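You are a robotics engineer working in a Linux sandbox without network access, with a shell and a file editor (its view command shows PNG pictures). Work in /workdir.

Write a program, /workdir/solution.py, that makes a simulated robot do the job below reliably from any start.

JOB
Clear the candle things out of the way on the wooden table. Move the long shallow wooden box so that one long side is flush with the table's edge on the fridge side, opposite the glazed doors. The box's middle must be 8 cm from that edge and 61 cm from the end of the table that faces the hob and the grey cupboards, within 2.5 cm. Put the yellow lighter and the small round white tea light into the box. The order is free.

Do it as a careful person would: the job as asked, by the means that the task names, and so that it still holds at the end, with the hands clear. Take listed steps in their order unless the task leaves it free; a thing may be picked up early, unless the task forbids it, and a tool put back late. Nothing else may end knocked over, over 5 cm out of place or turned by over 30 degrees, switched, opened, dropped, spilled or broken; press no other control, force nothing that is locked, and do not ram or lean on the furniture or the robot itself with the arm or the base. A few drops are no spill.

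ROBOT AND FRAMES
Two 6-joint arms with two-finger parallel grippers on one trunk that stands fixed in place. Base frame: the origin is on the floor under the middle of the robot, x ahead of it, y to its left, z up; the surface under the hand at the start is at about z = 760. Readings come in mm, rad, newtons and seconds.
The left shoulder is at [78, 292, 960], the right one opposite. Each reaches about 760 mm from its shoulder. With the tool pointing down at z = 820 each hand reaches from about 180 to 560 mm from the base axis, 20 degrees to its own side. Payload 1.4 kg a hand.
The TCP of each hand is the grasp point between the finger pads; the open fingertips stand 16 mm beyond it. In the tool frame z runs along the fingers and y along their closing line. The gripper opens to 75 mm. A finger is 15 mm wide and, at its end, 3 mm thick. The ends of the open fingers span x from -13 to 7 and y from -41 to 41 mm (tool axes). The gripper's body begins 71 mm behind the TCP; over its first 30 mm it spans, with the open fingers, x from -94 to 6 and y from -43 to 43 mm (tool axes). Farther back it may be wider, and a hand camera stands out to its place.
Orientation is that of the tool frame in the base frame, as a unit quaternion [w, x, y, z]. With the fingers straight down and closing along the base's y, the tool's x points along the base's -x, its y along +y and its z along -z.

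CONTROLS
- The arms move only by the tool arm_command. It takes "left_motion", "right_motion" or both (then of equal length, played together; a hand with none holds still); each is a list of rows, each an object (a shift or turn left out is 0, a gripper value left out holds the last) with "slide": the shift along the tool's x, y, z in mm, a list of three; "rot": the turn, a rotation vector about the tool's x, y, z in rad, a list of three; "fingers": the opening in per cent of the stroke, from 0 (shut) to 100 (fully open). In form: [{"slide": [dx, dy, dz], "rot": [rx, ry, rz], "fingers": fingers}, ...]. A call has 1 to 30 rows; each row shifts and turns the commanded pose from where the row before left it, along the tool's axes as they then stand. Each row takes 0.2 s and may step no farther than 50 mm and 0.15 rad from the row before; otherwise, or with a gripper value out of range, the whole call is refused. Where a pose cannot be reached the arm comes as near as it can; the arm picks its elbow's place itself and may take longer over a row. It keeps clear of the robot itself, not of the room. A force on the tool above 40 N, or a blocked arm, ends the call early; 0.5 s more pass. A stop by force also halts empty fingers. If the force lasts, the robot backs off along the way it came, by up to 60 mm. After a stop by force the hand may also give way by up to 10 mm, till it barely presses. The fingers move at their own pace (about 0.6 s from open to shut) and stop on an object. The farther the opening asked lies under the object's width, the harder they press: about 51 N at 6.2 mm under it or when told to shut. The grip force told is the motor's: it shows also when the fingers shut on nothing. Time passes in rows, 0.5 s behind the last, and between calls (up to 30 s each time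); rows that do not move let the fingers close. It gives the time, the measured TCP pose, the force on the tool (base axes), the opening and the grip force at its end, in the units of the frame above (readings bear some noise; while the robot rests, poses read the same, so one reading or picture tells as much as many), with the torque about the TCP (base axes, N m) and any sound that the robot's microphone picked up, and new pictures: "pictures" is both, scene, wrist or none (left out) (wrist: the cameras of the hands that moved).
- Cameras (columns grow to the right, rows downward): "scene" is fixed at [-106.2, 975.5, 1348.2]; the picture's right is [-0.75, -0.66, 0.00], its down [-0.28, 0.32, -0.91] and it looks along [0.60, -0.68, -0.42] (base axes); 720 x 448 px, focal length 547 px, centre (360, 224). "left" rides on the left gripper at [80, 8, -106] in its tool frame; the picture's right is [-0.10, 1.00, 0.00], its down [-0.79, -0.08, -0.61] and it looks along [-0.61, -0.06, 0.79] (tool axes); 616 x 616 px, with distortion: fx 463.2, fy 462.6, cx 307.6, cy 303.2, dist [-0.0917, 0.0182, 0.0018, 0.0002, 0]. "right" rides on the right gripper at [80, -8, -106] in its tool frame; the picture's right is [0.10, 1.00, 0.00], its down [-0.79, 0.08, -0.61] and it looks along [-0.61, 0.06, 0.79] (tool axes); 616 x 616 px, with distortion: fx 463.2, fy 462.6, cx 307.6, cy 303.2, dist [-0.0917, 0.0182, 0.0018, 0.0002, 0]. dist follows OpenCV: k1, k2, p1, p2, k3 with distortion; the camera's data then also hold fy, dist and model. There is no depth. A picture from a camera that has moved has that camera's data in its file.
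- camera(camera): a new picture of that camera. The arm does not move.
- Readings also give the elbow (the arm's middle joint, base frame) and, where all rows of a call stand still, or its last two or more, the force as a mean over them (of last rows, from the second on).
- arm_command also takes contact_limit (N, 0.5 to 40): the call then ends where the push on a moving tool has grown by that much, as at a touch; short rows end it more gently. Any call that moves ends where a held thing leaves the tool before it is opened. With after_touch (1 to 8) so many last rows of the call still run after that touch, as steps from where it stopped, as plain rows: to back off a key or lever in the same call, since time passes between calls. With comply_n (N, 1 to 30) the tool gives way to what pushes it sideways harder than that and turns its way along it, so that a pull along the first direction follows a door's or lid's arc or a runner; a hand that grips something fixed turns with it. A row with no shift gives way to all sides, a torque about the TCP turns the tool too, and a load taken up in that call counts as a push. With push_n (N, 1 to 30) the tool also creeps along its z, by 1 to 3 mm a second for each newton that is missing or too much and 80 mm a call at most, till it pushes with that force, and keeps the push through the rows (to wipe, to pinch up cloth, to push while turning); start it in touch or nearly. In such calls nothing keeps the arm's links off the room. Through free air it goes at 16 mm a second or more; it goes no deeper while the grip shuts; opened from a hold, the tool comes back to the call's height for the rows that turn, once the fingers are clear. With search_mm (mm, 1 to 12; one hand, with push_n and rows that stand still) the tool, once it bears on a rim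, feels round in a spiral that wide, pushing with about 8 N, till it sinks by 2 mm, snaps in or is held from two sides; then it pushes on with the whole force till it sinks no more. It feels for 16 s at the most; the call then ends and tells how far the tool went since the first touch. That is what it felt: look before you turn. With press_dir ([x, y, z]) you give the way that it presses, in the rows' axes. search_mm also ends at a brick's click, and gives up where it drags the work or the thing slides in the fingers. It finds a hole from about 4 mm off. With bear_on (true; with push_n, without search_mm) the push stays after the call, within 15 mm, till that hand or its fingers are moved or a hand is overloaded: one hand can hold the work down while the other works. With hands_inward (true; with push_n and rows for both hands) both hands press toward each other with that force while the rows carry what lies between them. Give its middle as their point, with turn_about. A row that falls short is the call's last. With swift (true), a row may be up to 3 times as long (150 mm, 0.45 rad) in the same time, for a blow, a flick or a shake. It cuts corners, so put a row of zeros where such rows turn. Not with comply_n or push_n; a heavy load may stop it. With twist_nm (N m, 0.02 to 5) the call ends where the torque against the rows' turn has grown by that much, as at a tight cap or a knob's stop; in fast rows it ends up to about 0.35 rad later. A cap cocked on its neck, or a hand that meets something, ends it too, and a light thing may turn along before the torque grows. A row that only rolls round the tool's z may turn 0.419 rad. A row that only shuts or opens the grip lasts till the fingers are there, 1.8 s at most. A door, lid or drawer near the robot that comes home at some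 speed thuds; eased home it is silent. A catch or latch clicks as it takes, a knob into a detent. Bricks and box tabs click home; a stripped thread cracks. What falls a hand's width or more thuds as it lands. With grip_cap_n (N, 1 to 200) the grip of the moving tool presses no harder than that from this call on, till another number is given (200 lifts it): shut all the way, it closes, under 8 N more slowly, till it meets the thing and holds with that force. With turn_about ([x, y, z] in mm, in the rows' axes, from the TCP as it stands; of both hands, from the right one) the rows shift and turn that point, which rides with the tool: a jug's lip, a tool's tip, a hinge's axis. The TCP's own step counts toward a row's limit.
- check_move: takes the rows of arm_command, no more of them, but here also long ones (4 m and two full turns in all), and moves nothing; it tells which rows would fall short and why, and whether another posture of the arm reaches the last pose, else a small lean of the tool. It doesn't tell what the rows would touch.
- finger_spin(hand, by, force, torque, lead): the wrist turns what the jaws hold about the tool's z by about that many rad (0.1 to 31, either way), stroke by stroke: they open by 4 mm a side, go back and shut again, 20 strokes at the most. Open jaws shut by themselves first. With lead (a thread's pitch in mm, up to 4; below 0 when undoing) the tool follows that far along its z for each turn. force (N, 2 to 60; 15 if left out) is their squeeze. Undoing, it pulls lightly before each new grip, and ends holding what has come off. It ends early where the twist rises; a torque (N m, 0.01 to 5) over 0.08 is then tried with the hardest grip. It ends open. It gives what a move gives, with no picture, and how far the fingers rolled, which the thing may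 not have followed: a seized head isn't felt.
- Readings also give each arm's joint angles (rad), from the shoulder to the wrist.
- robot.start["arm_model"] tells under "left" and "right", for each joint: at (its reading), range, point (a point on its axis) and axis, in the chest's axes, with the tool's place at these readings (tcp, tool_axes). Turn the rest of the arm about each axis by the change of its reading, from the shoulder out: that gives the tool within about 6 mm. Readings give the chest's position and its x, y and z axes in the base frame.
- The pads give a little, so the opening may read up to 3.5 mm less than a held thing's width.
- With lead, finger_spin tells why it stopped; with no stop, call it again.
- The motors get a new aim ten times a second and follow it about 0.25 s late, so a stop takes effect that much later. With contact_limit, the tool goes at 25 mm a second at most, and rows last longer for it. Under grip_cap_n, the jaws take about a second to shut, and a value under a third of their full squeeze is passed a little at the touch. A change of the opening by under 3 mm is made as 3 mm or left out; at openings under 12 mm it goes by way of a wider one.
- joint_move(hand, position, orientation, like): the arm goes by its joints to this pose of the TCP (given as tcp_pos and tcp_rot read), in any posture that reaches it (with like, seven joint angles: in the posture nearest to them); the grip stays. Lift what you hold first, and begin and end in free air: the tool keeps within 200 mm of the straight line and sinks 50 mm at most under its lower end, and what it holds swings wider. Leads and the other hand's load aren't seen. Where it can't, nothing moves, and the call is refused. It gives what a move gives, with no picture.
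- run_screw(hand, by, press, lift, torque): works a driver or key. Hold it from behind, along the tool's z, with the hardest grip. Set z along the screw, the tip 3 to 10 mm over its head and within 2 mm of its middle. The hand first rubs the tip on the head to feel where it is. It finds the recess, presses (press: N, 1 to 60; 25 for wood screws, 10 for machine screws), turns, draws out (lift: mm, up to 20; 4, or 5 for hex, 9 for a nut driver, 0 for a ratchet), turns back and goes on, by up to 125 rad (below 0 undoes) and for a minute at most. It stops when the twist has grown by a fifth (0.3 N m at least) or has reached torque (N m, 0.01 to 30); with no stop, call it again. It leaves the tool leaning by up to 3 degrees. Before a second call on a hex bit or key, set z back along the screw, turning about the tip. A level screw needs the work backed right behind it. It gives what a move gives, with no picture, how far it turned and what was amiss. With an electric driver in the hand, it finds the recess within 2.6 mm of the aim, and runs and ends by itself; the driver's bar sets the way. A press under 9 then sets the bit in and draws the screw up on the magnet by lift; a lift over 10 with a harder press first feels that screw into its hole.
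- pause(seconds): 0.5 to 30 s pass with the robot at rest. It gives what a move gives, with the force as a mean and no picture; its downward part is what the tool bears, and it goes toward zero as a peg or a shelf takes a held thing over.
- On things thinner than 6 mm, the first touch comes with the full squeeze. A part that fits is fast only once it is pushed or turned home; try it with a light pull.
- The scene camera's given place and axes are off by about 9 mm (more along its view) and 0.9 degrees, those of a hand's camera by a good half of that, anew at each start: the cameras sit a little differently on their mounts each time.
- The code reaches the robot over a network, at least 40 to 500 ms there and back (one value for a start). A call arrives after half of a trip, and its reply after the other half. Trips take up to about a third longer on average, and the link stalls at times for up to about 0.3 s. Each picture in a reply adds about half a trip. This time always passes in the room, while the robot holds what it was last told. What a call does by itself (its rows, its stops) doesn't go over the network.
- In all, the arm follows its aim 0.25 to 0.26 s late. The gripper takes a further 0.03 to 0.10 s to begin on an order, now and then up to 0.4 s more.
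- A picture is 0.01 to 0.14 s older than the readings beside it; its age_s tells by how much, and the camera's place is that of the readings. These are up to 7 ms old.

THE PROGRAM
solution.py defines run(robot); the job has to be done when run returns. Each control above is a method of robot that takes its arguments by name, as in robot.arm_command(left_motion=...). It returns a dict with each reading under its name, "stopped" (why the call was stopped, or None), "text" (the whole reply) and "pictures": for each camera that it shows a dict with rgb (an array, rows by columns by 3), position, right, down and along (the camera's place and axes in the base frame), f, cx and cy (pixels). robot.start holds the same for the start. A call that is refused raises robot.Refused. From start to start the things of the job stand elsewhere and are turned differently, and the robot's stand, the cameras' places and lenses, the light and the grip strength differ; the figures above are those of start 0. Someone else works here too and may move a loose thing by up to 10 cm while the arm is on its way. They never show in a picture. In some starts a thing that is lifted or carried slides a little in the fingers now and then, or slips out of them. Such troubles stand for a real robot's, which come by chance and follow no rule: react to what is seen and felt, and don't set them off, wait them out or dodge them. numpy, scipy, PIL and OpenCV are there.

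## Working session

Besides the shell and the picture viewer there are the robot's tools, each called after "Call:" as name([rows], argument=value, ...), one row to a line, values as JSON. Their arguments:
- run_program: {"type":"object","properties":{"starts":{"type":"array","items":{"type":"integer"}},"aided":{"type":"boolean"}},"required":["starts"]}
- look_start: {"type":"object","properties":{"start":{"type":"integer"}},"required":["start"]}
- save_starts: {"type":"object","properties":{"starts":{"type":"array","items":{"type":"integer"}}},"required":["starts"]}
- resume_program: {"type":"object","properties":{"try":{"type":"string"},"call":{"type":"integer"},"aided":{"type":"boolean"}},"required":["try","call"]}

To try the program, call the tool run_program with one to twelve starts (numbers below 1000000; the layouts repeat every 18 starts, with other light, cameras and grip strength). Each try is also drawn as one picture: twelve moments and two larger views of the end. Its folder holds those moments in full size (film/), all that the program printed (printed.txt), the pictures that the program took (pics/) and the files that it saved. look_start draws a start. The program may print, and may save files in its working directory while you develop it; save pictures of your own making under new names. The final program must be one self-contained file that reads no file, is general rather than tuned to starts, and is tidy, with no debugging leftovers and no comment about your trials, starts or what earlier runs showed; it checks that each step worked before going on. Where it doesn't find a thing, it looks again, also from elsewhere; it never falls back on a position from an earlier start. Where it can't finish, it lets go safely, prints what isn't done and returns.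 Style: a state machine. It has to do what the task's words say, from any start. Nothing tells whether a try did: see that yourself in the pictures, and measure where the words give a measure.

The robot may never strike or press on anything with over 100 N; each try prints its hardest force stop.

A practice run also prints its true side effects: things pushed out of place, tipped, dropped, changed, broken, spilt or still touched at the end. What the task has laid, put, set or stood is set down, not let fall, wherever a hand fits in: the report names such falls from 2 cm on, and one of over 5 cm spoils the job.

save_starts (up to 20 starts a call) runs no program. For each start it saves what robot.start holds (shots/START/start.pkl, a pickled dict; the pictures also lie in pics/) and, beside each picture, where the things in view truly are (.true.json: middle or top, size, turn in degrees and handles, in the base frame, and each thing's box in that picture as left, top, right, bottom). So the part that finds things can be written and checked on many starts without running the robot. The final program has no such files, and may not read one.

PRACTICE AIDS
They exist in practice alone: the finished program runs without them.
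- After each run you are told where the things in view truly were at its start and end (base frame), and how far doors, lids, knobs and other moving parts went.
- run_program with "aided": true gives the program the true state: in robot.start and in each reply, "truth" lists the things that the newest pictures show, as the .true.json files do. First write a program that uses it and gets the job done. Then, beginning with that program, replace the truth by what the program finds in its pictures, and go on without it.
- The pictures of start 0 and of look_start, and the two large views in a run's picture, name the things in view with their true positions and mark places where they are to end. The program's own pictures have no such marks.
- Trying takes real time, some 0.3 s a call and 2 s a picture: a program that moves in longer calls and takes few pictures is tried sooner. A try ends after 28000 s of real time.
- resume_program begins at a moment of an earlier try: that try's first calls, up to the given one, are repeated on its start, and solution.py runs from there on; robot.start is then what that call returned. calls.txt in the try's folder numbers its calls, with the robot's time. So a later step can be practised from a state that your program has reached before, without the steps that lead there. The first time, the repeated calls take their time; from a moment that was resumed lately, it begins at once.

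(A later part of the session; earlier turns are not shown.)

View /workdir/pics/m.png

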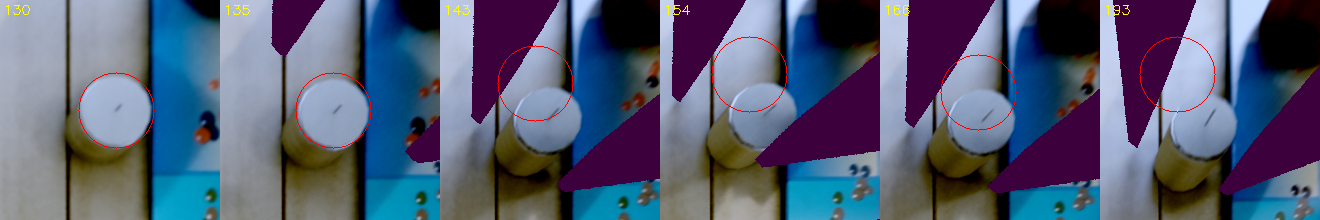

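```bash
cd /workdir && cat build.sh && wc -l src/*.py && cat src/a_base.py src/b_view.py
```

```text
#!/bin/bash
cd /workdir
if [ "$1" = final ]; then cat src/a_base.py src/b_view.py src/b_find.py src/c_arm.py src/d_plan.py src/e_job.py | grep -v '# DEBUG' > solution.py
else cat src/a_base.py src/b_view.py src/b_find.py src/c_arm.py src/d_plan.py src/e_job.py src/z_debug.py > solution.py; fi
python -c "import solution" && wc -l solution.py
  204 src/a_base.py
  273 src/b_find.py
  140 src/b_view.py
  132 src/c_arm.py
  212 src/d_plan.py
  267 src/e_job.py
   48 src/z_debug.py
 1276 total
"""Set the wooden box along the table's edge and put the lighter and the tea light into it.

Lengths are in mm and angles in rad. The table's edge on the fridge side is the one next to
the robot; the end that faces the hob lies to the robot's left.
"""

import copy
import itertools
from collections import Counter
from dataclasses import dataclass
from enum import Enum, auto

import cv2
import numpy as np
from scipy import ndimage, optimize
from scipy.spatial.transform import Rotation

# The job
FROM_EDGE, FROM_END = 80.0, 610.0
EDGE_MARGIN = 3.0  # keeps the box's side from overhanging the edge

# The things
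TABLE_Z = 760.0
BOX_LENGTH, BOX_WIDTH, BOX_HEIGHT, BOX_WALL, BOX_FLOOR = 320.0, 160.0, 30.0, 8.0, 7.0
TEA_LIGHT, LIGHTER = "tea light", "lighter"
ITEM_SIZE = {TEA_LIGHT: (38.0, 38.0, 14.0), LIGHTER: (78.0, 22.0, 11.0)}
LIGHTER_BODY = 60.0  # the length of its yellow part
POT_HEIGHT, POT_BELLY_Z = 190.0, TABLE_Z + 55.0
MAT_HEIGHT = 4.0

# The hand, in its tool frame
STROKE = 75.0
FINGER_ENDS = np.array([[5.0, 0.0, 16.0], [-7.0, 0.0, 16.0]])
SHUT_TIP = np.array([7.0, 0.0, 16.0])  # the point of the shut fingers that their camera sees uppermost
FINGER_OUTLINE = np.array([[7, 0, 16], [7, 3, 16], [-13, 0, 16], [-94, 0, -62], [7, 0, -60], [7, 30, -58]], float)
PINCH = np.array([-1.5, 0.0, 11.0])  # meets the middle of a flat thing that is picked up

UP = np.array([0.0, 0.0, 1.0])
deg = np.radians


# ---------------------------------------------------------------------------- geometry

def rotation(vector):
    return cv2.Rodrigues(np.asarray(vector, float))[0]


def rotation_vector(matrix):
    skew = (matrix - matrix.T)[[2, 0, 1], [1, 2, 0]] / 2
    sine = np.linalg.norm(skew)
    return skew * np.arctan2(sine, (np.trace(matrix) - 1) / 2) / max(sine, 1e-12)


def heading(angle):
    return np.array([np.cos(angle), np.sin(angle)])


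def unit(vectors):
    return vectors / np.linalg.norm(vectors, axis=-1, keepdims=True)


def wrap(angle, period=2 * np.pi):
    return (angle + period / 2) % period - period / 2


def at_height(xy, z):
    xy = np.asarray(xy, float)
    return np.concatenate([xy, np.full(xy.shape[:-1] + (1,), float(z))], axis=-1)


@dataclass
class Pose:
    """A frame in the base frame: its origin and its axes as columns."""
    pos: np.ndarray
    axes: np.ndarray

    @staticmethod
    def downward(pos, yaw, tilt):
        """A tool that points down, leaning by tilt so that its fingers reach along yaw."""
        axes = rotation([0, 0, yaw]) @ rotation([0, -tilt, 0]) @ np.diag([-1.0, 1.0, -1.0])
        return Pose(np.array(pos, float), axes)

    def place(self, points):
        return self.pos + np.asarray(points) @ self.axes.T

    def local(self, points):
        return (np.asarray(points) - self.pos) @ self.axes

    def shifted(self, shift):
        return Pose(self.pos + shift, self.axes)

    def backed(self, distance):
        return self.shifted(-distance * self.axes[:, 2])

    def offset_to(self, other):
        return other.pos - self.pos, rotation_vector(other.axes @ self.axes.T)

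    def moved(self, shift, turn):
        return Pose(self.pos + shift, rotation(turn) @ self.axes)

    def turned(self, turn):
        return self.moved(0.0, turn)

    def line_to(self, other, stride, turn_stride):
        """Evenly spaced poses up to and including the other one."""
        shift, turn = self.offset_to(other)
        count = max(1, int(np.ceil(max(np.linalg.norm(shift) / stride, np.linalg.norm(turn) / turn_stride))))
        return [self.moved(shift * k / count, turn * k / count) for k in range(1, count + 1)]


@dataclass
class Spot:
    """Where something lies on the table: its middle and the direction of its length."""
    xy: np.ndarray
    yaw: float = 0.0

    @property
    def axes(self):
        return np.array([heading(self.yaw), heading(self.yaw + np.pi / 2)]).T

    def place(self, points):
        return self.xy + np.asarray(points, float) @ self.axes.T

    def local(self, points):
        return (np.asarray(points, float) - self.xy) @ self.axes

    def distance(self, other):
        return float(np.linalg.norm(self.xy - other.xy))

    def outside(self, points, length, width):
        """Signed distance of points from a rectangle that lies here."""
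        over = np.abs(self.local(points)) - [length / 2, width / 2]
        return np.linalg.norm(np.maximum(over, 0), axis=-1) + np.minimum(over.max(axis=-1), 0)


def hand_spheres(gap):
    """Spheres (x, y, z, radius) in the tool frame that fill the fingers, wrist and camera."""
    finger = [(-1, 2, 12, 5), (-4, 3, 0, 8), (-1, 7, -20, 9), (-22, 5, -20, 8), (-5, 12, -40, 13),
              (-42, 8, -40, 12), (-8, 16, -58, 16), (-45, 16, -60, 16), (-84, 8, -62, 11)]
    spheres = [(x, side * (gap / 2 + y), z, r) for x, y, z, r in finger for side in (-1, 1)]
    spheres += [(x, y, -85, 17) for x in (-10, -44, -78) for y in (-28, 0, 28)]
    spheres += [(-44, 0, -125, 36), (-44, 0, -180, 40), (-100, 0, -167, 36), (30, 0, -125, 12), (90, 0, -120, 22)]
    return np.array(spheres, float)


class Chain:
    """The kinematics of one arm."""

    def __init__(self, model, chest):
        self.used = [k for k, axis in enumerate(model["axis"]) if np.linalg.norm(axis) > 0.5]
        self.rest = np.array(model["at"])[self.used]
        self.limits = np.array(model["range"])[self.used]
        self.points = chest.place(np.array(model["point"])[self.used])
        self.axes = np.array(model["axis"])[self.used] @ chest.axes.T
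        self.axes /= np.linalg.norm(self.axes, axis=1, keepdims=True)
        self.tool = Pose(chest.place(model["tcp"]), chest.axes @ orthonormal(np.array(model["tool_axes"]).T))

    def forward(self, joints):
        """The tool's pose, and a point on each joint's axis with that axis."""
        turn, shift, points, axes = np.eye(3), np.zeros(3), [], []
        for point, axis, angle in zip(self.points, self.axes, joints - self.rest):
            points.append(turn @ point + shift)
            axes.append(turn @ axis)
            turn = turn @ rotation(axis * angle)
            shift = points[-1] - turn @ point
        return Pose(turn @ self.tool.pos + shift, turn @ self.tool.axes), np.array(points), np.array(axes)

    def with_offsets(self, offsets, anchor):
        """This arm with its joints off their readings, but its TCP as read at the anchor's angles."""
        twin = copy.copy(self)
        twin.rest = self.rest - offsets
        shift = self.forward(anchor)[0].pos - twin.forward(anchor)[0].pos
        twin.points, twin.tool = self.points + shift, self.tool.shifted(shift)
        return twin

    def solve(self, pose, joints):
        """Joint angles near the given ones that reach the pose short of any limit, or None."""
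        lever = 200.0
        low, high = self.limits[:, 0] + 0.02, self.limits[:, 1] - 0.02
        low[2] += 0.25  # a nearly straight elbow sags and sticks
        for _ in range(30):
            tool, points, axes = self.forward(joints)
            shift, turn = tool.offset_to(pose)
            miss = np.r_[shift, lever * turn]
            if np.linalg.norm(miss) < 0.2:
                return joints
            jacobian = np.c_[np.cross(axes, tool.pos - points), lever * axes].T
            step = np.linalg.solve(jacobian.T @ jacobian + 50 * np.eye(6), jacobian.T @ miss)
            after = np.clip(joints + step * min(1.0, 0.5 / np.abs(step).max()), low, high)
            if np.abs(after - joints).max() < 1e-4:
                break
            joints = after
        return None


def orthonormal(matrix):
    left, _, right = np.linalg.svd(matrix)
    return left @ right


def quaternion_axes(quaternion):
    w, vector = quaternion[0], np.array(quaternion[1:], float)
    sine = np.linalg.norm(vector)
    return rotation(vector * 2 * np.arctan2(sine, w) / max(sine, 1e-12))


# ---------------------------------------------------------------------------- pictures

class View:
    """A picture from a hand's camera. Colours are logarithms, relative to the table's wood."""

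    def __init__(self, picture, calibration, joints, gap):
        self.calibration, self.joints, self.gap = calibration, joints, gap
        self.logs = np.log(cv2.GaussianBlur(np.float32(picture["rgb"]), (0, 0), 0.8) + 6)
        self.focal = np.array([picture["f"], picture.get("fy", picture["f"])], float)
        self.centre = np.array([picture["cx"], picture["cy"]], float)
        self.distortion = np.array(picture.get("dist", np.zeros(5)), float)
        axes = orthonormal(np.array([picture["right"], picture["down"], picture["along"]], float).T)
        reading = calibration.nominal.forward(joints)[0]
        self.mount = Pose(reading.local(picture["position"]), reading.axes.T @ axes)
        self.update()

    def update(self):
        """Take over the present calibration."""
        self.tone = self.logs - self.calibration.wood
        self.tool = self.calibration.chain.forward(self.joints)[0]
        mount = self.mount.moved(self.calibration.camera_shift, self.calibration.camera_turn)
        self.camera = Pose(self.tool.place(mount.pos), self.tool.axes @ mount.axes)
        self.clear = np.ones(self.logs.shape[:2], np.float32)
        self.clear[int(0.76 * len(self.clear)):] = 0  # the gripper's body
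        for side in (-1, 1):
            outline = (FINGER_OUTLINE + [0, self.gap / 2, 0]) * [1, side, 1]
            cv2.fillConvexPoly(self.clear, cv2.convexHull(np.int32(self.project(self.tool.place(outline)))), 0)
        self.clear = cv2.erode(self.clear, np.ones((13, 13)))

    def project(self, points):
        local = self.camera.local(points)
        depth = np.maximum(local[..., 2], 1.0)
        x, y = np.clip(local[..., 0] / depth, -1.5, 1.5), np.clip(local[..., 1] / depth, -1.5, 1.5)
        k1, k2, p1, p2, k3 = self.distortion
        r2 = x * x + y * y
        gain = 1 + r2 * (k1 + r2 * (k2 + r2 * k3)) + 2 * (p1 * y + p2 * x)
        return np.stack([x * gain + p2 * r2, y * gain + p1 * r2], axis=-1) * self.focal + self.centre

    def rays(self, pixels):
        """Unit directions through the pixels, in the base frame."""
        flat = ((np.asarray(pixels, float) - self.centre) / self.focal).reshape(-1, 1, 2)
        rays = at_height(cv2.undistortPoints(flat, np.eye(3), self.distortion)[:, 0], 1.0) @ self.camera.axes.T
        return rays / np.linalg.norm(rays, axis=1, keepdims=True)

    def sample(self, xy, z):
        """The colours at a grid of points on a level plane, and which of them are in sight."""
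        pixels = np.float32(self.project(at_height(xy, z)))
        tone = cv2.remap(self.tone, pixels, None, cv2.INTER_LINEAR, borderMode=cv2.BORDER_REPLICATE)
        return tone, cv2.remap(self.clear, pixels, None, cv2.INTER_LINEAR) > 0.99

    def segments(self):
        """Straight edges: the normals of their planes of sight, their middle rays and lengths in pixels."""
        grey = np.uint8(np.clip(190 + 90 * self.tone[..., 1:].mean(axis=2), 0, 255))
        found = cv2.createLineSegmentDetector(cv2.LSD_REFINE_STD, 0.7).detect(grey)[0]
        ends = np.empty((0, 2, 2)) if found is None else found.reshape(-1, 2, 2)
        lengths = np.linalg.norm(ends[:, 1] - ends[:, 0], axis=1)
        column, row = np.clip(np.int32(ends.mean(axis=1)), 0, len(grey) - 1).T
        keep = (lengths > 25) & (self.clear[row, column] > 0)
        if not keep.any():
            return np.empty((0, 3)), np.empty((0, 3)), np.empty(0)
        first, last = self.rays(ends[keep, 0]), self.rays(ends[keep, 1])
        return unit(np.cross(first, last)), unit(first + last), lengths[keep]


def skewness(normals, middles, turns):
    """For each turn of a camera, the angle by which each edge misses the nearer of the table's directions."""
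    directions = Rotation.from_rotvec(np.reshape(turns, (-1, 3))).as_matrix()[:, :2]
    foreshortening = np.sqrt(np.maximum(1 - (directions @ middles.T) ** 2, 0.02))
    misses = (directions @ normals.T) / foreshortening
    return np.where(np.abs(misses[:, 0]) < np.abs(misses[:, 1]), misses[:, 0], misses[:, 1])


class Calibration:
    """How one hand and its camera truly stand against their readings.

    The wrist's joints are off by some degrees; the table's edges, and other lines along them, show
    by how much. The camera sits some millimetres off its place; its view of the fingertips shows that.
    """

    def __init__(self, chain):
        self.nominal = self.chain = chain
        self.camera_shift, self.camera_turn = np.zeros(3), np.zeros(3)
        self.wood = np.zeros(3, np.float32)

    def fit(self, views):
        """Calibrate from pictures of the table that were taken with shut fingers."""
        for step in (self._fit_wood, self._fit_wrist, self._fit_camera):
            step(views)
            for view in views:
                view.update()

    def _fit_wood(self, views):
        self.wood = np.median(np.concatenate([view.logs[view.clear > 0][::7] for view in views]), axis=0)

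    def _fit_camera(self, views):
        """Shift the camera so that the shut fingers' tip lies where the pictures show it."""
        view = views[0]
        tip = view.tool.place(SHUT_TIP)
        column, row = np.int32(view.project(tip))
        brightest = np.max([each.tone[row - 45:row + 60, column - 60:column + 60].mean(axis=2) for each in views], axis=0)
        finger = np.median(brightest[-5:, 50:70])
        parts, _ = ndimage.label(brightest < np.log((np.exp(finger) + np.exp(np.median(brightest[:15]))) / 2))
        rows, columns = np.nonzero(parts == max(parts[-1, 50:70].max(), 1))
        if len(rows) and rows.min() > 0:
            seen = np.array([columns[rows < rows.min() + 6].mean() + column - 60, rows.min() + row - 45])
            sight = np.linalg.norm(tip - view.camera.pos) * view.rays(seen)[0]
            self.camera_shift = self.camera_shift + (tip - view.camera.pos - sight) @ view.tool.axes

    def _fit_wrist(self, views):
        """Find the wrist's offsets that set the edges in the pictures square."""
        edges = [view.segments() for view in views]
        trials = deg(np.array(list(itertools.product(np.arange(-9.0, 9.1), repeat=3))))
        votes = 0.0
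        for view, (normals, middles, lengths) in zip(views, edges):
            misses = skewness(normals, middles, trials @ self.chain.forward(view.joints)[2][3:])
            votes = votes + np.exp(-(misses / deg(1.5)) ** 2) @ lengths

        def misfit(values, width):
            offsets, camera_turn, wobbles = np.r_[0, 0, 0, values[:3]], values[3:6], values[6:].reshape(-1, 3)
            parts = [values[:3] / deg(4), camera_turn / deg(0.4), wobbles.ravel() / deg(0.2)]
            for view, wobble, (normals, middles, lengths) in zip(views, wobbles, edges):
                tool = self.nominal.forward(view.joints + offsets)[0].turned(wobble)
                turn = rotation_vector(tool.axes @ rotation(camera_turn) @ view.mount.axes @ view.camera.axes.T)
                parts.append(edge_misfit(skewness(normals, middles, turn)[0], lengths, width))
            return np.concatenate(parts)

        values = np.r_[trials[np.argmax(votes)], np.zeros(3 + 3 * len(views))]
        for width in (4.0, 2.0, 1.0):
            values = optimize.least_squares(misfit, values, args=(width,), x_scale=0.01, max_nfev=12).x
        ahead = Pose.downward([330.0, self.nominal.points[0][1], 900.0], 0.0, 0.0)
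        self.chain = self.nominal.with_offsets(np.r_[0, 0, 0, values[:3]], self.nominal.solve(ahead, self.nominal.rest))
        self.camera_turn = values[3:6]


def edge_misfit(misses, lengths, width):
    """Residuals that level off for edges which are plainly not along the table."""
    spread = width * np.hypot(0.4 / lengths, deg(0.12))
    return 2 * misses / np.hypot(misses, 2 * spread) * np.sqrt(lengths / 100)
```

```bash
cd /workdir && cat src/b_find.py
```

```text
# ---------------------------------------------------------------------------- finding things

WORK_AREA = np.array([[260.0, -350.0], [800.0, 520.0]])


def grid(xs, ys):
    return np.stack(np.meshgrid(xs, ys, indexing="ij"), axis=-1)


def area_grid(area, step):
    return grid(*(np.arange(low, high, step) for low, high in area.T))


def around(xy, reach):
    return np.array([xy - reach, xy + reach])


def peak(values):
    """Where the values are greatest, to a fraction of a step."""
    k = int(np.clip(np.argmax(values), 1, len(values) - 2))
    before, at, after = values[k - 1:k + 2]
    return k + float(np.clip((after - before) / max(2 * (2 * at - before - after), 1e-9), -1, 1))


def find_brink(views, ray, span, box):
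    """How far along a ray the wood ends in a straight edge across the given span, or None."""
    xy = ray.place(grid(np.arange(0.0, 600.0), np.arange(*span, 3.0)))
    shades, valids, hits = [], [], 0
    for view in views:
        tone, seen = view.sample(xy, TABLE_Z)
        at_rim = xy + (view.camera.pos[:2] - xy) * BOX_HEIGHT / (view.camera.pos[2] - TABLE_Z)
        seen &= np.minimum(box.outside(xy, BOX_LENGTH, BOX_WIDTH), box.outside(at_rim, BOX_LENGTH, BOX_WIDTH)) > 8
        shades.append(ndimage.uniform_filter1d(3.0 * tone[..., 2] - 2.4 * tone[..., 1], 3, axis=1))
        valids.append(ndimage.minimum_filter1d(seen, 25, axis=0, mode="constant"))
        broad = ndimage.uniform_filter1d(shades[-1], 9, axis=0)
        hits += ((np.roll(broad, 8, axis=0) - np.roll(broad, -8, axis=0) > 0.27) & valids[-1]).sum(axis=1)
    counts = np.sum(valids, axis=(0, 2))
    found = np.flatnonzero((hits > 0.7 * counts) & (np.any(valids, axis=0).sum(axis=1) > 60))
    if len(found) == 0:
        return None
    first, places, weights = found[0] - 4, [], []
    for view, shade, valid in zip(views, shades, valids):
        columns = valid[first + 8]
        if columns.sum() > 15:
            places.append(first + peak(-np.gradient(shade[first:first + 24, columns].mean(axis=1))))
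            weights.append((np.linalg.norm(at_height(xy[first, columns], TABLE_Z) - view.camera.pos, axis=1) ** -4).sum())
    return np.average(places, weights=weights) if places else None


def find_goal(views, box):
    """The box's place, measured from the table's end on the left and from its near edge, or None."""
    to_end = Spot(np.array([WORK_AREA[0, 0], 250.0]), np.pi / 2)
    end = find_brink(views, to_end, (-350, 0), box)
    if end is None:
        return None
    to_edge = Spot(np.array([450.0, to_end.xy[1] + end - FROM_END]), np.pi)
    edge = find_brink(views, to_edge, (-280, 280), box)
    if edge is None:
        return None
    return Spot(to_edge.place([edge - FROM_EDGE - EDGE_MARGIN, 0]), np.pi / 2)


def rim_shade(tone):
    """A grey in which the box's rim is bright and its walls are dark, and shadows count for little."""
    return 2.0 * tone[..., 2] - 1.3 * tone[..., 1]


def rim_response(shade, seen, toward, step):
    """How much each sample looks like the middle of a rim that runs along the second axis.

    The wall under a rim shows dark on the side of the camera, which toward tells by its sign.
    """
    def band(low, high):
        offsets = np.arange(-10, 10.01, step)
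        weights = np.clip((np.minimum(offsets - low, high - offsets) + step / 2) / step, 0, 1)
        return ndimage.correlate1d(shade, weights / weights.sum(), axis=0)

    rim, ahead, behind = band(-3, 3.5), band(4.5, 9), band(-9, -4.5)
    near, far = np.where(toward > 0, ahead, behind), np.where(toward > 0, behind, ahead)
    response = np.tanh((rim - near) / 0.25) + 0.4 * np.tanh((rim - far) / 0.25)
    response = np.where((rim < 0.6) & (rim > -0.9), response, np.minimum(response, 0))
    return response, ndimage.minimum_filter1d(seen, int(18 / step) + 1, axis=0, mode="constant")


def search_box(views, area):
    """The few places about the area that best match the box's rim."""
    step, middle, half = 2.5, area.mean(axis=0), np.ptp(area, axis=0).max() / 2 + 100
    line = np.arange(-half, half, step)
    xy = middle + grid(line, line)
    samples = [view.sample(xy, TABLE_Z + BOX_HEIGHT) for view in views]
    stacks = [np.float32(np.dstack([rim_shade(tone), seen, view.camera.pos[:2] - xy]))
              for view, (tone, seen) in zip(views, samples)]
    long, wide = (round((side - BOX_WALL) / 2 / step) for side in (BOX_LENGTH, BOX_WIDTH))
    best = []
    for yaw in deg(np.arange(0, 90, 3.0)):
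        frame, rims = Spot(middle, yaw), [0.0, 0.0]
        turn = cv2.getRotationMatrix2D((half / step, half / step), -np.degrees(yaw), 1.0)
        for stack in stacks:
            turned = cv2.warpAffine(stack, turn, stack.shape[:2])
            for axis, facing in enumerate(frame.axes.T):
                part = np.swapaxes(turned, 0, axis)
                response, valid = rim_response(part[..., 0], part[..., 1] > 0.99, part[..., 2:] @ facing, step)
                rims[axis] += ndimage.maximum_filter1d(np.where(valid, response - 0.45, 0), 3, axis=0)
        for extra, (a, b) in ((0.0, (long, wide)), (np.pi / 2, (wide, long))):
            score = wall_pair(rims[0], a, b) + wall_pair(rims[1], b, a).T
            i, j = np.unravel_index(np.argmax(score), score.shape)
            best.append((score[i, j], Spot(frame.place([line[i], line[j]]), yaw + extra)))
    spots = []
    for _, spot in sorted(best, key=lambda found: -found[0]):
        if all(spot.distance(other) > 15 or abs(wrap(spot.yaw - other.yaw, np.pi)) > deg(7) for other in spots):
            spots.append(spot)
    return spots[:4]


def wall_pair(rims, apart, half_length):
    walls = ndimage.uniform_filter1d(rims, 2 * half_length, axis=1, mode="constant") * half_length
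    padded = np.pad(walls, ((apart, apart), (0, 0)))
    return padded[:-2 * apart] + padded[2 * apart:]


# Stretches of the rim: which way the wall faces, how far it is from the middle, and where along it.
RIM_PIECES = [(facing, (BOX_WIDTH - BOX_WALL) / 2, along) for facing in (-np.pi / 2, np.pi / 2)
              for along in (-112, -38, 38, 112)]
RIM_PIECES += [(facing, (BOX_LENGTH - BOX_WALL) / 2, along) for facing in (0.0, np.pi) for along in (-34, 34)]


@dataclass
class BoxFit:
    """A place of the box, and for each piece of its rim in how many pictures it is in sight and matches."""
    spot: Spot
    seen: np.ndarray
    matched: np.ndarray

    @property
    def agrees(self):
        return self.matched.sum() >= max(1, 0.7 * self.seen.sum())

    @property
    def complete(self):
        walls = np.add.reduceat(self.matched > 0, [0, 4, 8])
        return self.agrees and (walls >= [2, 2, 1]).all() and walls.sum() >= 8


def fit_box(views, guess):
    """Fit the box's rim near a guess. Its known size also tells how high the cameras truly are."""
    spread = np.array([12.0, 12.0, deg(4), 6.0])
    change = np.zeros(4)  # shift, turn and height
    for reach in (14.0, 9.0, 7.0):
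        spot, offsets = Spot(guess.xy + change[:2], guess.yaw + change[2]), np.arange(-reach - 10, reach + 10.1)
        rows, found, strengths, nearness = [], [], [], []
        for view, (facing, distance, along) in itertools.product(views, RIM_PIECES):
            wall, rim_z = Spot(spot.xy, spot.yaw + facing), TABLE_Z + BOX_HEIGHT - change[3]
            normal, sight = heading(wall.yaw), at_height(wall.place([distance, along]), rim_z) - view.camera.pos
            tone, seen = view.sample(wall.place(grid(distance + offsets, along + np.arange(-32.0, 33.0, 2.0))), rim_z)
            response, valid = rim_response(rim_shade(tone), seen, -normal @ sight[:2], 1.0)
            whole = valid[10:-10].all(axis=0)
            profile = response[10:-10, whole].mean(axis=1) if whole.sum() > 10 else np.full(3, np.nan)
            strengths.append(profile.max())
            found.append(peak(np.nan_to_num(profile)) - reach)
            rows.append([*normal, -along, normal @ sight[:2] / sight[2]])
            nearness.append(min(1.0, 400.0 / np.linalg.norm(sight)) ** 4)
        rows, found, strengths = np.array(rows), np.array(found), np.array(strengths)
        weights, step = np.clip(np.nan_to_num(strengths) - 0.15, 0, 0.5) * nearness, np.zeros(4)
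        for width in (reach, reach / 2, reach / 3):
            trust = weights / (1 + ((found - rows @ step) / width) ** 2) ** 2
            step = np.linalg.solve(rows.T * trust @ rows + np.diag(spread ** -2),
                                   rows.T * trust @ found - change / spread ** 2)
        change += step
    matched = (strengths > 0.25) & (np.abs(found - rows @ step) < 6.0)
    seen, matched = (flags.reshape(len(views), -1).sum(axis=0) for flags in (np.isfinite(strengths), matched))
    return BoxFit(Spot(guess.xy + change[:2], guess.yaw + change[2]), seen, matched)


def find_box(views, area=WORK_AREA):
    fits = [fit for fit in (fit_box(views, spot) for spot in search_box(views, area)) if fit.complete]
    return max(fits, key=lambda fit: 2 * fit.matched.sum() - fit.seen.sum()).spot if fits else None


def match_tea_light(view, area, floor):
    """The best white disc of the tea light's size: how well it matches (up to 1), and its spot."""
    step, (diameter, _, height) = 1.5, ITEM_SIZE[TEA_LIGHT]
    xy = area_grid(area + [[-diameter], [diameter]], step)
    tone, seen = view.sample(xy, floor + height)
    smooth = cv2.medianBlur(tone, 5)  # without the wick
    colour = cv2.blur(smooth, (7, 7))
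    white = np.where(seen, (tone + [0.9, 0.2, 0.0]).min(axis=2), np.nan)
    sights = unit(view.camera.pos - at_height(xy, floor + height))[..., :2]
    votes, weights = 0.0, 0.0
    for direction in heading(np.linspace(0, 2 * np.pi, 20, endpoint=False)).T:
        inner, outer = (np.int32(np.round(-direction * (diameter / 2 + side) / step)) for side in (-5.0, 3.0))
        contrast = np.roll(white, inner, axis=(0, 1)) - np.roll(white, outer, axis=(0, 1))
        unevenness = np.linalg.norm(np.roll(smooth, inner, axis=(0, 1)) - colour, axis=2)
        weight = np.isfinite(contrast) * (1 + 0.5 * sights @ direction)  # glare on the table dims the far outline
        votes += weight * np.tanh(np.nan_to_num(contrast) / 0.12) * np.exp(-(unevenness / 0.3) ** 2)
        weights += weight
    votes /= np.maximum(weights, 16)
    red, green, blue = np.moveaxis(colour, 2, 0)
    plausible = (np.abs(blue - green - 0.25) < 0.18) & (np.abs(red - green + 0.27) < 0.27) & (green > -0.5)
    inside = ((xy > area[0]) & (xy < area[1])).all(axis=2)
    score = cv2.GaussianBlur(np.where(plausible & inside, votes, 0.0), (0, 0), 1.0)
    return score.max(), Spot(xy[np.unravel_index(np.argmax(score), score.shape)])


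def match_lighter(view, area, floor):
    """The best yellow patch of the lighter's size: how well it matches (up to 1), and its spot."""
    step, (_, width, height) = 1.5, ITEM_SIZE[LIGHTER]
    xy = area_grid(area + [[-LIGHTER_BODY], [LIGHTER_BODY]], step)
    tone, seen = view.sample(xy, floor + height / 2)
    red, green, blue = np.moveaxis(tone, 2, 0)
    yellow = seen & (green - blue > 0.3 + np.maximum(-green, 0)) & (np.abs(red - green) < 0.28)
    disc = cv2.getStructuringElement(cv2.MORPH_ELLIPSE, (11, 11))
    parts, count = ndimage.label(cv2.morphologyEx(np.uint8(yellow), cv2.MORPH_OPEN, disc))
    best = 0.0, None
    for part in range(1, count + 1):
        points = xy[parts == part]
        spreads, axes = np.linalg.eigh(np.cov(points.T))
        spot = Spot(points.mean(axis=0), np.arctan2(axes[1, 1], axes[0, 1]))
        sight = (at_height(spot.xy, floor) - view.camera.pos)
        smear = np.abs(sight[:2] @ spot.axes / sight[2]) * height  # its sides show beside its top
        sizes = np.sqrt(12 * spreads[::-1])
        misses = (sizes - np.hypot([LIGHTER_BODY, width], smear)) / [25.0, 12.0]
        ring = seen & (np.abs(spot.outside(xy, *sizes) - 10) < 4)
        contrast = np.median((green - blue)[parts == part]) - np.percentile((green - blue)[ring], 70)
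        score = np.exp(-misses @ misses) * np.clip(contrast / 0.3, 0, 1)
        if score > best[0] and (spot.xy > area[0]).all() and (spot.xy < area[1]).all():
            best = score, spot
    return best


def find_item(views, name, area=WORK_AREA, floor=TABLE_Z + 3, least=0.75):
    match = match_lighter if name == LIGHTER else match_tea_light
    score, spot = max((match(view, area, floor) for view in views), key=lambda found: found[0])
    return spot if score > least else None


def agreed_mask(views, xy, z, has_colour):
    """The points of a level grid that have a colour in every picture which shows them."""
    samples = [view.sample(xy, z) for view in views]
    seen = np.array([seen for _, seen in samples])
    coloured = np.array([has_colour(*np.moveaxis(tone, 2, 0)) for tone, _ in samples])
    return (seen & coloured).any(axis=0) & (coloured | ~seen).all(axis=0)


def find_pots(views):
    """The middles and radii of the round terracotta pots."""
    step = 3.0
    xy = area_grid(WORK_AREA, step)
    mask = agreed_mask(views, xy, POT_BELLY_Z, lambda red, green, blue: (red - green > 0.25) & (green < -0.5))
    room = step * ndimage.distance_transform_edt(ndimage.binary_fill_holes(ndimage.binary_closing(mask, iterations=2)))
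    pots = []
    while room.max() > 25:
        radius, middle = room.max(), xy[room > room.max() - 3]
        middle = middle[np.linalg.norm(middle - xy[room == radius][0], axis=1) < 40].mean(axis=0)
        pots.append((middle, radius))
        room[np.linalg.norm(xy - middle, axis=2) < radius + 30] = 0
    return pots


def find_mat(views):
    """Points on the outline of the blue glass mat."""
    xy = area_grid(WORK_AREA, 3.0)
    blue_parts = 0
    for view in views:
        tone, seen = view.sample(xy, TABLE_Z + MAT_HEIGHT)
        blue_parts += ndimage.binary_opening(seen & (tone[..., 2] - tone[..., 0] > 0.6) & (tone[..., 0] < -0.3))
    parts, count = ndimage.label(ndimage.binary_closing(blue_parts > 0, iterations=5))
    if count == 0:
        return np.empty((0, 2))
    hull = cv2.convexHull(np.float32(xy[parts == np.argmax(np.bincount(parts[parts > 0]))]))[:, 0]
    return np.concatenate([np.linspace(a, b, int(np.linalg.norm(b - a) / 15) + 1, endpoint=False)
                           for a, b in zip(hull, np.roll(hull, -1, axis=0))])
```

```bash
cd /workdir && cat src/c_arm.py src/d_plan.py
```

```text
# ---------------------------------------------------------------------------- the arms

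MAX_LAG, MAX_TURN_LAG = 13.0, deg(3.5)  # the soft joints press with about half a newton per mm


class Trouble(Exception):
    """A step did not work out; the state machine lets go, looks again and decides anew."""


class Arm:
    """One arm. Poses passed in and out are true ones: the readings' errors are allowed for."""

    def __init__(self, robot, name):
        self.robot, self.name, self.reply = robot, name, robot.start
        chest = Pose(np.array(self.reply["chest position"], float), np.array(self.reply["chest axes"], float).T)
        self.chain = Chain(self.reply["arm_model"][name], chest)
        self.shoulder = self.chain.points[0]
        self.calibration = Calibration(self.chain)
        self.command = self.reading

    @property
    def reading(self):
        return Pose(np.array(self.reply[f"{self.name}_tcp_pos"], float),
                    quaternion_axes(self.reply[f"{self.name}_tcp_rot"]))

    @property
    def joints(self):
        return np.array(self.reply[f"{self.name}_joint angles"])[self.chain.used]

    @property
    def gap(self):
        return self.reply[f"{self.name}_finger_gap"]

    @property
    def pose(self):
        return self.calibration.chain.forward(self.joints)[0]

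    def solve(self, pose, joints=None):
        """The joint readings at which the tool truly has this pose, or None."""
        return self.calibration.chain.solve(pose, self.joints if joints is None else joints)

    def solve_path(self, poses, joints=None):
        """The joint readings at the last of the poses if all of them can be reached, else None."""
        for pose in poses:
            joints = self.solve(pose, joints)
            if joints is None:
                break
        return joints

    def _play(self, commands, gap=None, **options):
        """Send the commanded poses as rows."""
        for first in range(0, len(commands), 30):
            rows, last = [], self.command
            for pose in commands[first:first + 30]:
                rows.append({"slide": (last.axes.T @ (pose.pos - last.pos)).tolist(),
                             "rot": rotation_vector(last.axes.T @ pose.axes).tolist()})
                if gap is not None:
                    rows[-1]["fingers"] = float(np.clip(100 * gap / STROKE, 0, 100))
                last = pose
            self.reply = self.robot.arm_command(**{f"{self.name}_motion": rows}, **options)
            shift, turn = self.reading.offset_to(last)
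            astray = np.linalg.norm(shift) > 30 or np.linalg.norm(turn) > deg(8)
            fell_short = astray or "out of reach" in self.reply["text"]
            self.command = self.reading if self.reply["stopped"] or fell_short else last
            if self.reply["stopped"]:
                raise Trouble(self.reply["stopped"])

    def _aim(self, pose):
        """The command for a pose. It keeps the tool's present lag, as far as friction explains it."""
        shift, turn = self.reading.offset_to(self.command)
        lag = np.clip(shift, -MAX_LAG, MAX_LAG), np.clip(turn, -MAX_TURN_LAG, MAX_TURN_LAG)
        return self.reading.moved(*self.pose.offset_to(pose)).moved(*lag)

    def sweep(self, goal):
        """Joint readings, a row apart, on the straight way from the present ones to the goal."""
        coarse = [self.chain.forward(joints)[0] for joints in np.linspace(self.joints, goal, 9)]
        offsets = [a.offset_to(b) for a, b in zip(coarse, coarse[1:])]
        rows = max(max(np.linalg.norm(shift) / 35, np.linalg.norm(turn) / 0.11) for shift, turn in offsets)
        return np.linspace(self.joints, goal, int(np.ceil(rows * len(offsets))) + 2)[1:]

    def transit(self, pose, gap=None):
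        """A longer move through free air."""
        goal = self.solve(pose)
        if goal is None:
            raise Trouble(f"the {self.name} hand cannot reach a pose on its way")
        path = [self.chain.forward(joints)[0] for joints in self.sweep(goal)]
        self._play(self.command.line_to(path[0], 45, 0.14) + path[1:], gap)

    def move(self, pose, within=None, stride=20.0):
        """A straight move; with a tolerance, what friction left undone is made up afterwards."""
        for _ in range(4):
            self._play(self.command.line_to(self._aim(pose), stride, 0.1))
            shift, turn = self.pose.offset_to(pose)
            if within is None or max(np.linalg.norm(shift), 100 * np.linalg.norm(turn)) < within:
                break

    def glide(self, poses):
        """Pass through the poses in short moves, each of which corrects the one before."""
        for pose in poses:
            for step in self.pose.line_to(pose, 35.0, 0.25):
                self.move(step, stride=15.0)

    def touch_down(self, pose):
        """Sink onto the pose's spot till the tool bears on something. Returns how much higher that is."""
        for _ in range(12):
            before = self.pose.pos[2]
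            self.move(Pose(at_height(pose.pos[:2], before - 6), pose.axes))
            if before - self.pose.pos[2] < 1.5 and self.reading.pos[2] - self.command.pos[2] > MAX_LAG:
                break
        return self.pose.pos[2] - pose.pos[2]

    def fingers(self, gap, force=200.0):
        """Open or shut the fingers on the spot."""
        self._play([self.command] * (2 if gap else 5), gap, grip_cap_n=force)

    def look(self):
        picture = self.robot.camera(camera=self.name)["pictures"][self.name]
        return View(picture, self.calibration, self.joints, self.gap)

    def stand_at(self, post, middle):
        """Go to a look-out with shut fingers. Returns whether it is in reach."""
        x, aside, z, inward, tilt = post
        side = np.sign(self.shoulder[1])
        for lower in (0, 30, 60):
            pose = Pose.downward([x, middle + side * aside, z - lower], -side * deg(inward), deg(tilt))
            if self.solve(pose) is not None:
                if np.linalg.norm(pose.pos - self.pose.pos) > 20 or self.gap > 3:
                    self.transit(pose, gap=0)
                return True
        return False


# ---------------------------------------------------------------------------- planning

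LOOK_BACK = 110.0  # distance from a grasp at which the hand stops to look
CARRY_HEIGHT = BOX_HEIGHT + 12.0
WALL_GAP = 44.0
ITEM_GAP = {TEA_LIGHT: 64.0, LIGHTER: 50.0}


class Layout:
    """What is known to stand on the table."""

    def __init__(self):
        self.box = None
        self.items = {}
        self.pots = []  # (middle, radius)
        self.mat = np.empty((0, 2))  # points on its outline
        self.failures = []  # tool poses of grasps that did not work out

    def floor(self, xy):
        """The height of what a thing at this place lies on."""
        if self.box.outside(xy, BOX_LENGTH, BOX_WIDTH) < 0:
            return TABLE_Z + BOX_FLOOR
        on_mat = len(self.mat) > 2 and cv2.pointPolygonTest(np.float32(self.mat), tuple(xy), False) > 0
        return TABLE_Z + MAT_HEIGHT * on_mat

    def distrust(self, pose):
        """The cost of a grasp for being like one that failed."""
        offsets = [pose.offset_to(failed) for failed in self.failures]
        return 30.0 * sum(np.linalg.norm(shift) < 25 and np.linalg.norm(turn) < deg(12) for shift, turn in offsets)

    def in_box(self, name):
        known = self.box is not None and name in self.items
        return known and self.box.outside(self.items[name].xy, BOX_LENGTH, BOX_WIDTH) < -BOX_WALL - 6

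    def move_box(self, spot):
        """Note the box's new place; what lies in it has gone along."""
        spot = Spot(spot.xy, self.box.yaw + wrap(spot.yaw - self.box.yaw, np.pi))
        for name in filter(self.in_box, self.items):
            item = self.items[name]
            self.items[name] = Spot(spot.place(self.box.local(item.xy)), item.yaw + spot.yaw - self.box.yaw)
        self.box = spot

    def posts(self, names):
        """Upright cylinders (x, y, radius, top) for the pots and the named items."""
        posts = [(*xy, radius + 6, TABLE_Z + POT_HEIGHT) for xy, radius in self.pots]
        for name in names:
            length, width, height = ITEM_SIZE[name]
            for along in np.unique([width - length, 0, length - width]) / 2:
                posts.append((*self.items[name].place([along, 0]), width / 2 + 1, TABLE_Z + BOX_FLOOR + height))
        return np.array(posts).reshape(-1, 4)

    def clearance(self, poses, gap, touching=None):
        """Least distance of the hand from all but the thing that it is meant to touch."""
        spheres = hand_spheres(gap)
        centres = np.concatenate([pose.place(spheres[:, :3]) for pose in poses])
        radii = np.tile(spheres[:, 3], len(poses))
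        xy, z = centres[:, :2], centres[:, 2]
        solids = [(np.linalg.norm(xy - post[:2], axis=1) - post[2], post[3])
                  for post in self.posts(name for name in self.items if name != touching)]
        if self.box is not None and touching != "box":
            to_wall = np.abs(self.box.outside(xy, BOX_LENGTH - BOX_WALL, BOX_WIDTH - BOX_WALL)) - BOX_WALL / 2
            solids.append((to_wall, TABLE_Z + BOX_HEIGHT))
        gaps = [np.hypot(np.maximum(aside, 0), np.maximum(z - top, 0)) - radii for aside, top in solids]
        gaps.append((z - TABLE_Z - radii)[radii > 12])
        return min(gap.min() for gap in gaps)

    def box_clearance(self, spots):
        """For each place of the box, its distance from the things that stand outside it."""
        posts = self.posts(name for name in self.items if not self.in_box(name))
        points = np.concatenate([posts[:, :2], self.mat, [[1e4, 0.0]]])
        radii = np.r_[posts[:, 2], np.zeros(len(self.mat) + 1)]
        return np.array([(spot.outside(points, BOX_LENGTH, BOX_WIDTH) - radii).min() for spot in spots])


def pinch_pose(xy, floor, yaw, tilt):
    """The tool's pose with its fingertips on the floor, either side of a flat thing at xy."""
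    pose = Pose.downward([0, 0, 0], yaw, tilt)
    return pose.shifted(np.r_[xy - pose.place(PINCH)[:2], floor - pose.place(FINGER_ENDS)[:, 2].min()])


def crowding(clearance, wanted):
    """The cost of having less room than wanted."""
    return 0.25 * max(0.0, wanted - clearance) ** 2


@dataclass
class Pick:
    """A way to take an item."""
    arm: Arm
    name: str
    turn: float  # the tool's yaw against the item's
    tilt: float

    def pose(self, spot, floor):
        return pinch_pose(spot.xy, floor, spot.yaw + self.turn, self.tilt)


def plan_drop(layout, arm, name, tilt, joints):
    """The tool's pose at the best place in the box for setting an item down, or None."""
    length, width, _ = ITEM_SIZE[name]
    options = []
    for along, turn in itertools.product((-90, -55, -20, 20, 55, 90), (0, -20, 20, -40, 40)):
        xy = layout.box.place([along, 0])
        reach = xy - arm.shoulder[:2]
        yaw = np.arctan2(reach[1], reach[0]) + deg(turn)
        pose = pinch_pose(xy, TABLE_Z + BOX_FLOOR, yaw, tilt)
        room = layout.clearance([pose, pose.backed(50)], width + 20, touching=name)
        others = [np.linalg.norm(xy - spot.xy) - length / 2 - 20 for other, spot in layout.items.items()
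                  if other != name]
        cost = crowding(room, 20) + crowding(min(others, default=99), 35)
        cost += 0.1 * abs(turn) + 0.1 * abs(abs(along) - 55) + 0.05 * np.linalg.norm(reach)
        if room > 3:
            options.append((cost + layout.distrust(pose), pose))
    for _, pose in sorted(options, key=lambda option: option[0]):
        if arm.solve_path([pose.shifted(CARRY_HEIGHT * UP), pose, pose.backed(70)], joints) is not None:
            return pose
    return None


def plan_pick(layout, arms, name):
    """The roomiest and most upright grasp of an item from which the box can be reached."""
    spot, options = layout.items[name], []
    for arm in arms:
        reach = spot.xy - arm.shoulder[:2]
        outward = np.arctan2(reach[1], reach[0])
        if name == LIGHTER:
            along = outward + wrap(spot.yaw - outward, np.pi)
            yaws = [(along + flip + deg(skew), 3.0 * abs(skew)) for flip in (0, -np.pi, np.pi)
                    for skew in (0, -12, 12)]
        else:
            yaws = [(outward + deg(turn), 0.0) for turn in range(-100, 101, 10)]
        for (yaw, cost), tilt in itertools.product(yaws, range(0, 43, 3)):
            if abs(yaw - outward) > deg(115):
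                continue
            pose = pinch_pose(spot.xy, layout.floor(spot.xy), yaw, deg(tilt))
            way = [pose, pose.backed(40), pose.backed(LOOK_BACK), pose.shifted(CARRY_HEIGHT * UP)]
            room = layout.clearance(way, ITEM_GAP[name], touching=name)
            cost += crowding(room, 20) + 0.8 * tilt + 5 * abs(yaw - outward) + 0.1 * np.linalg.norm(reach)
            cost += layout.distrust(pose)
            if room > -3:
                options.append((cost, arm, yaw, deg(tilt), way))
    for _, arm, yaw, tilt, way in sorted(options, key=lambda option: option[0]):
        spare = way[0].shifted(at_height(12 * heading(yaw), -8))
        joints = arm.solve_path([spare] + way)
        if joints is not None:
            if plan_drop(layout, arm, name, tilt, joints) is not None:
                return Pick(arm, name, yaw - spot.yaw, tilt)
    return None


@dataclass
class Hold:
    """A way to hold the box by a long wall and to slide it along a route."""
    arm: Arm
    point: np.ndarray  # in the box's frame
    turn: float  # the tool's yaw against the box's
    tilt: float
    route: list

    def pose(self, box):
        return pinch_pose(box.place(self.point), TABLE_Z + BOX_FLOOR, box.yaw + self.turn, self.tilt)


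def plan_route(layout, goal):
    """Places of the box on the shortest roomy way to the goal, and the cost of that way."""
    start, best = layout.box, (np.inf, None)
    first_steps = [(0, 0), (0, 40), (0, 90), (-40, 40), (-60, 0), (40, 0), (0, -40)]
    last_steps = [(0, 0), (0, 80), (0, 150), (0, 220), (0, 300), (60, 150), (60, 220), (0, -80)]
    for first, last in itertools.product(first_steps, last_steps):
        corners = [start, Spot(start.xy + first, start.yaw), Spot(goal.xy + last, goal.yaw), goal]
        route, length = [], 0.0
        for a, b in zip(corners, corners[1:]):
            count = int(np.ceil(max(a.distance(b) / 25, abs(b.yaw - a.yaw) / deg(8))))
            route += [Spot(a.xy + (b.xy - a.xy) * s, a.yaw + (b.yaw - a.yaw) * s)
                      for s in np.linspace(0, 1, count + 1)[1:]]
            length += a.distance(b)
        room = layout.box_clearance([start] + route)
        stays_on_table = min(spot.xy[0] for spot in corners) > min(start.xy[0], goal.xy[0]) - 1
        if route and stays_on_table and room.min() > min(room[0] - 1, 5):
            cost = length + sum(crowding(gap, 35) for gap in room)
            best = min(best, (cost, route), key=lambda option: option[0])
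    return best


def plan_hold(layout, arms, goal):
    """The easiest hold by which one hand can take the box all the way to its goal."""
    box, options = layout.box, []
    nearest = box.yaw + wrap(goal.yaw - box.yaw, np.pi)
    for yaw in (nearest, nearest - np.pi * np.sign(nearest - box.yaw)):
        if abs(yaw - box.yaw) > deg(140):
            continue
        length, route = plan_route(layout, Spot(goal.xy, yaw))
        if route is None:
            continue
        for arm, side, along, turn, tilt in itertools.product(
                arms, (-1, 1), (0, -45, 45, -90, 90), (0, np.pi), (0, 12, 24)):
            hold = Hold(arm, np.array([along, side * (BOX_WIDTH - BOX_WALL) / 2]), turn, deg(tilt), route)
            poses = [hold.pose(spot) for spot in [box] + route]
            room = min(layout.clearance([poses[0].backed(LOOK_BACK), poses[0]], WALL_GAP, touching="box"),
                       layout.clearance(poses[-1:], WALL_GAP, touching="box"))
            if room > 0:
                reach = max(np.linalg.norm(pose.pos - arm.shoulder) for pose in (poses[0], poses[-1]))
                cost = 0.2 * length + crowding(room, 25) + 0.5 * abs(along) + 2 * tilt + 0.2 * reach
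                cost += layout.distrust(poses[0]) + max(0.0, 300 - min(pose.pos[0] for pose in poses))
                options.append((cost, hold, poses))
    for _, hold, poses in sorted(options, key=lambda option: option[0]):
        ends = [poses[0].backed(LOOK_BACK)], [poses[-1], poses[-1].backed(60)]
        if hold.arm.solve_path(ends[0] + poses[::3] + ends[1]) is not None:
            return hold
    return None
```

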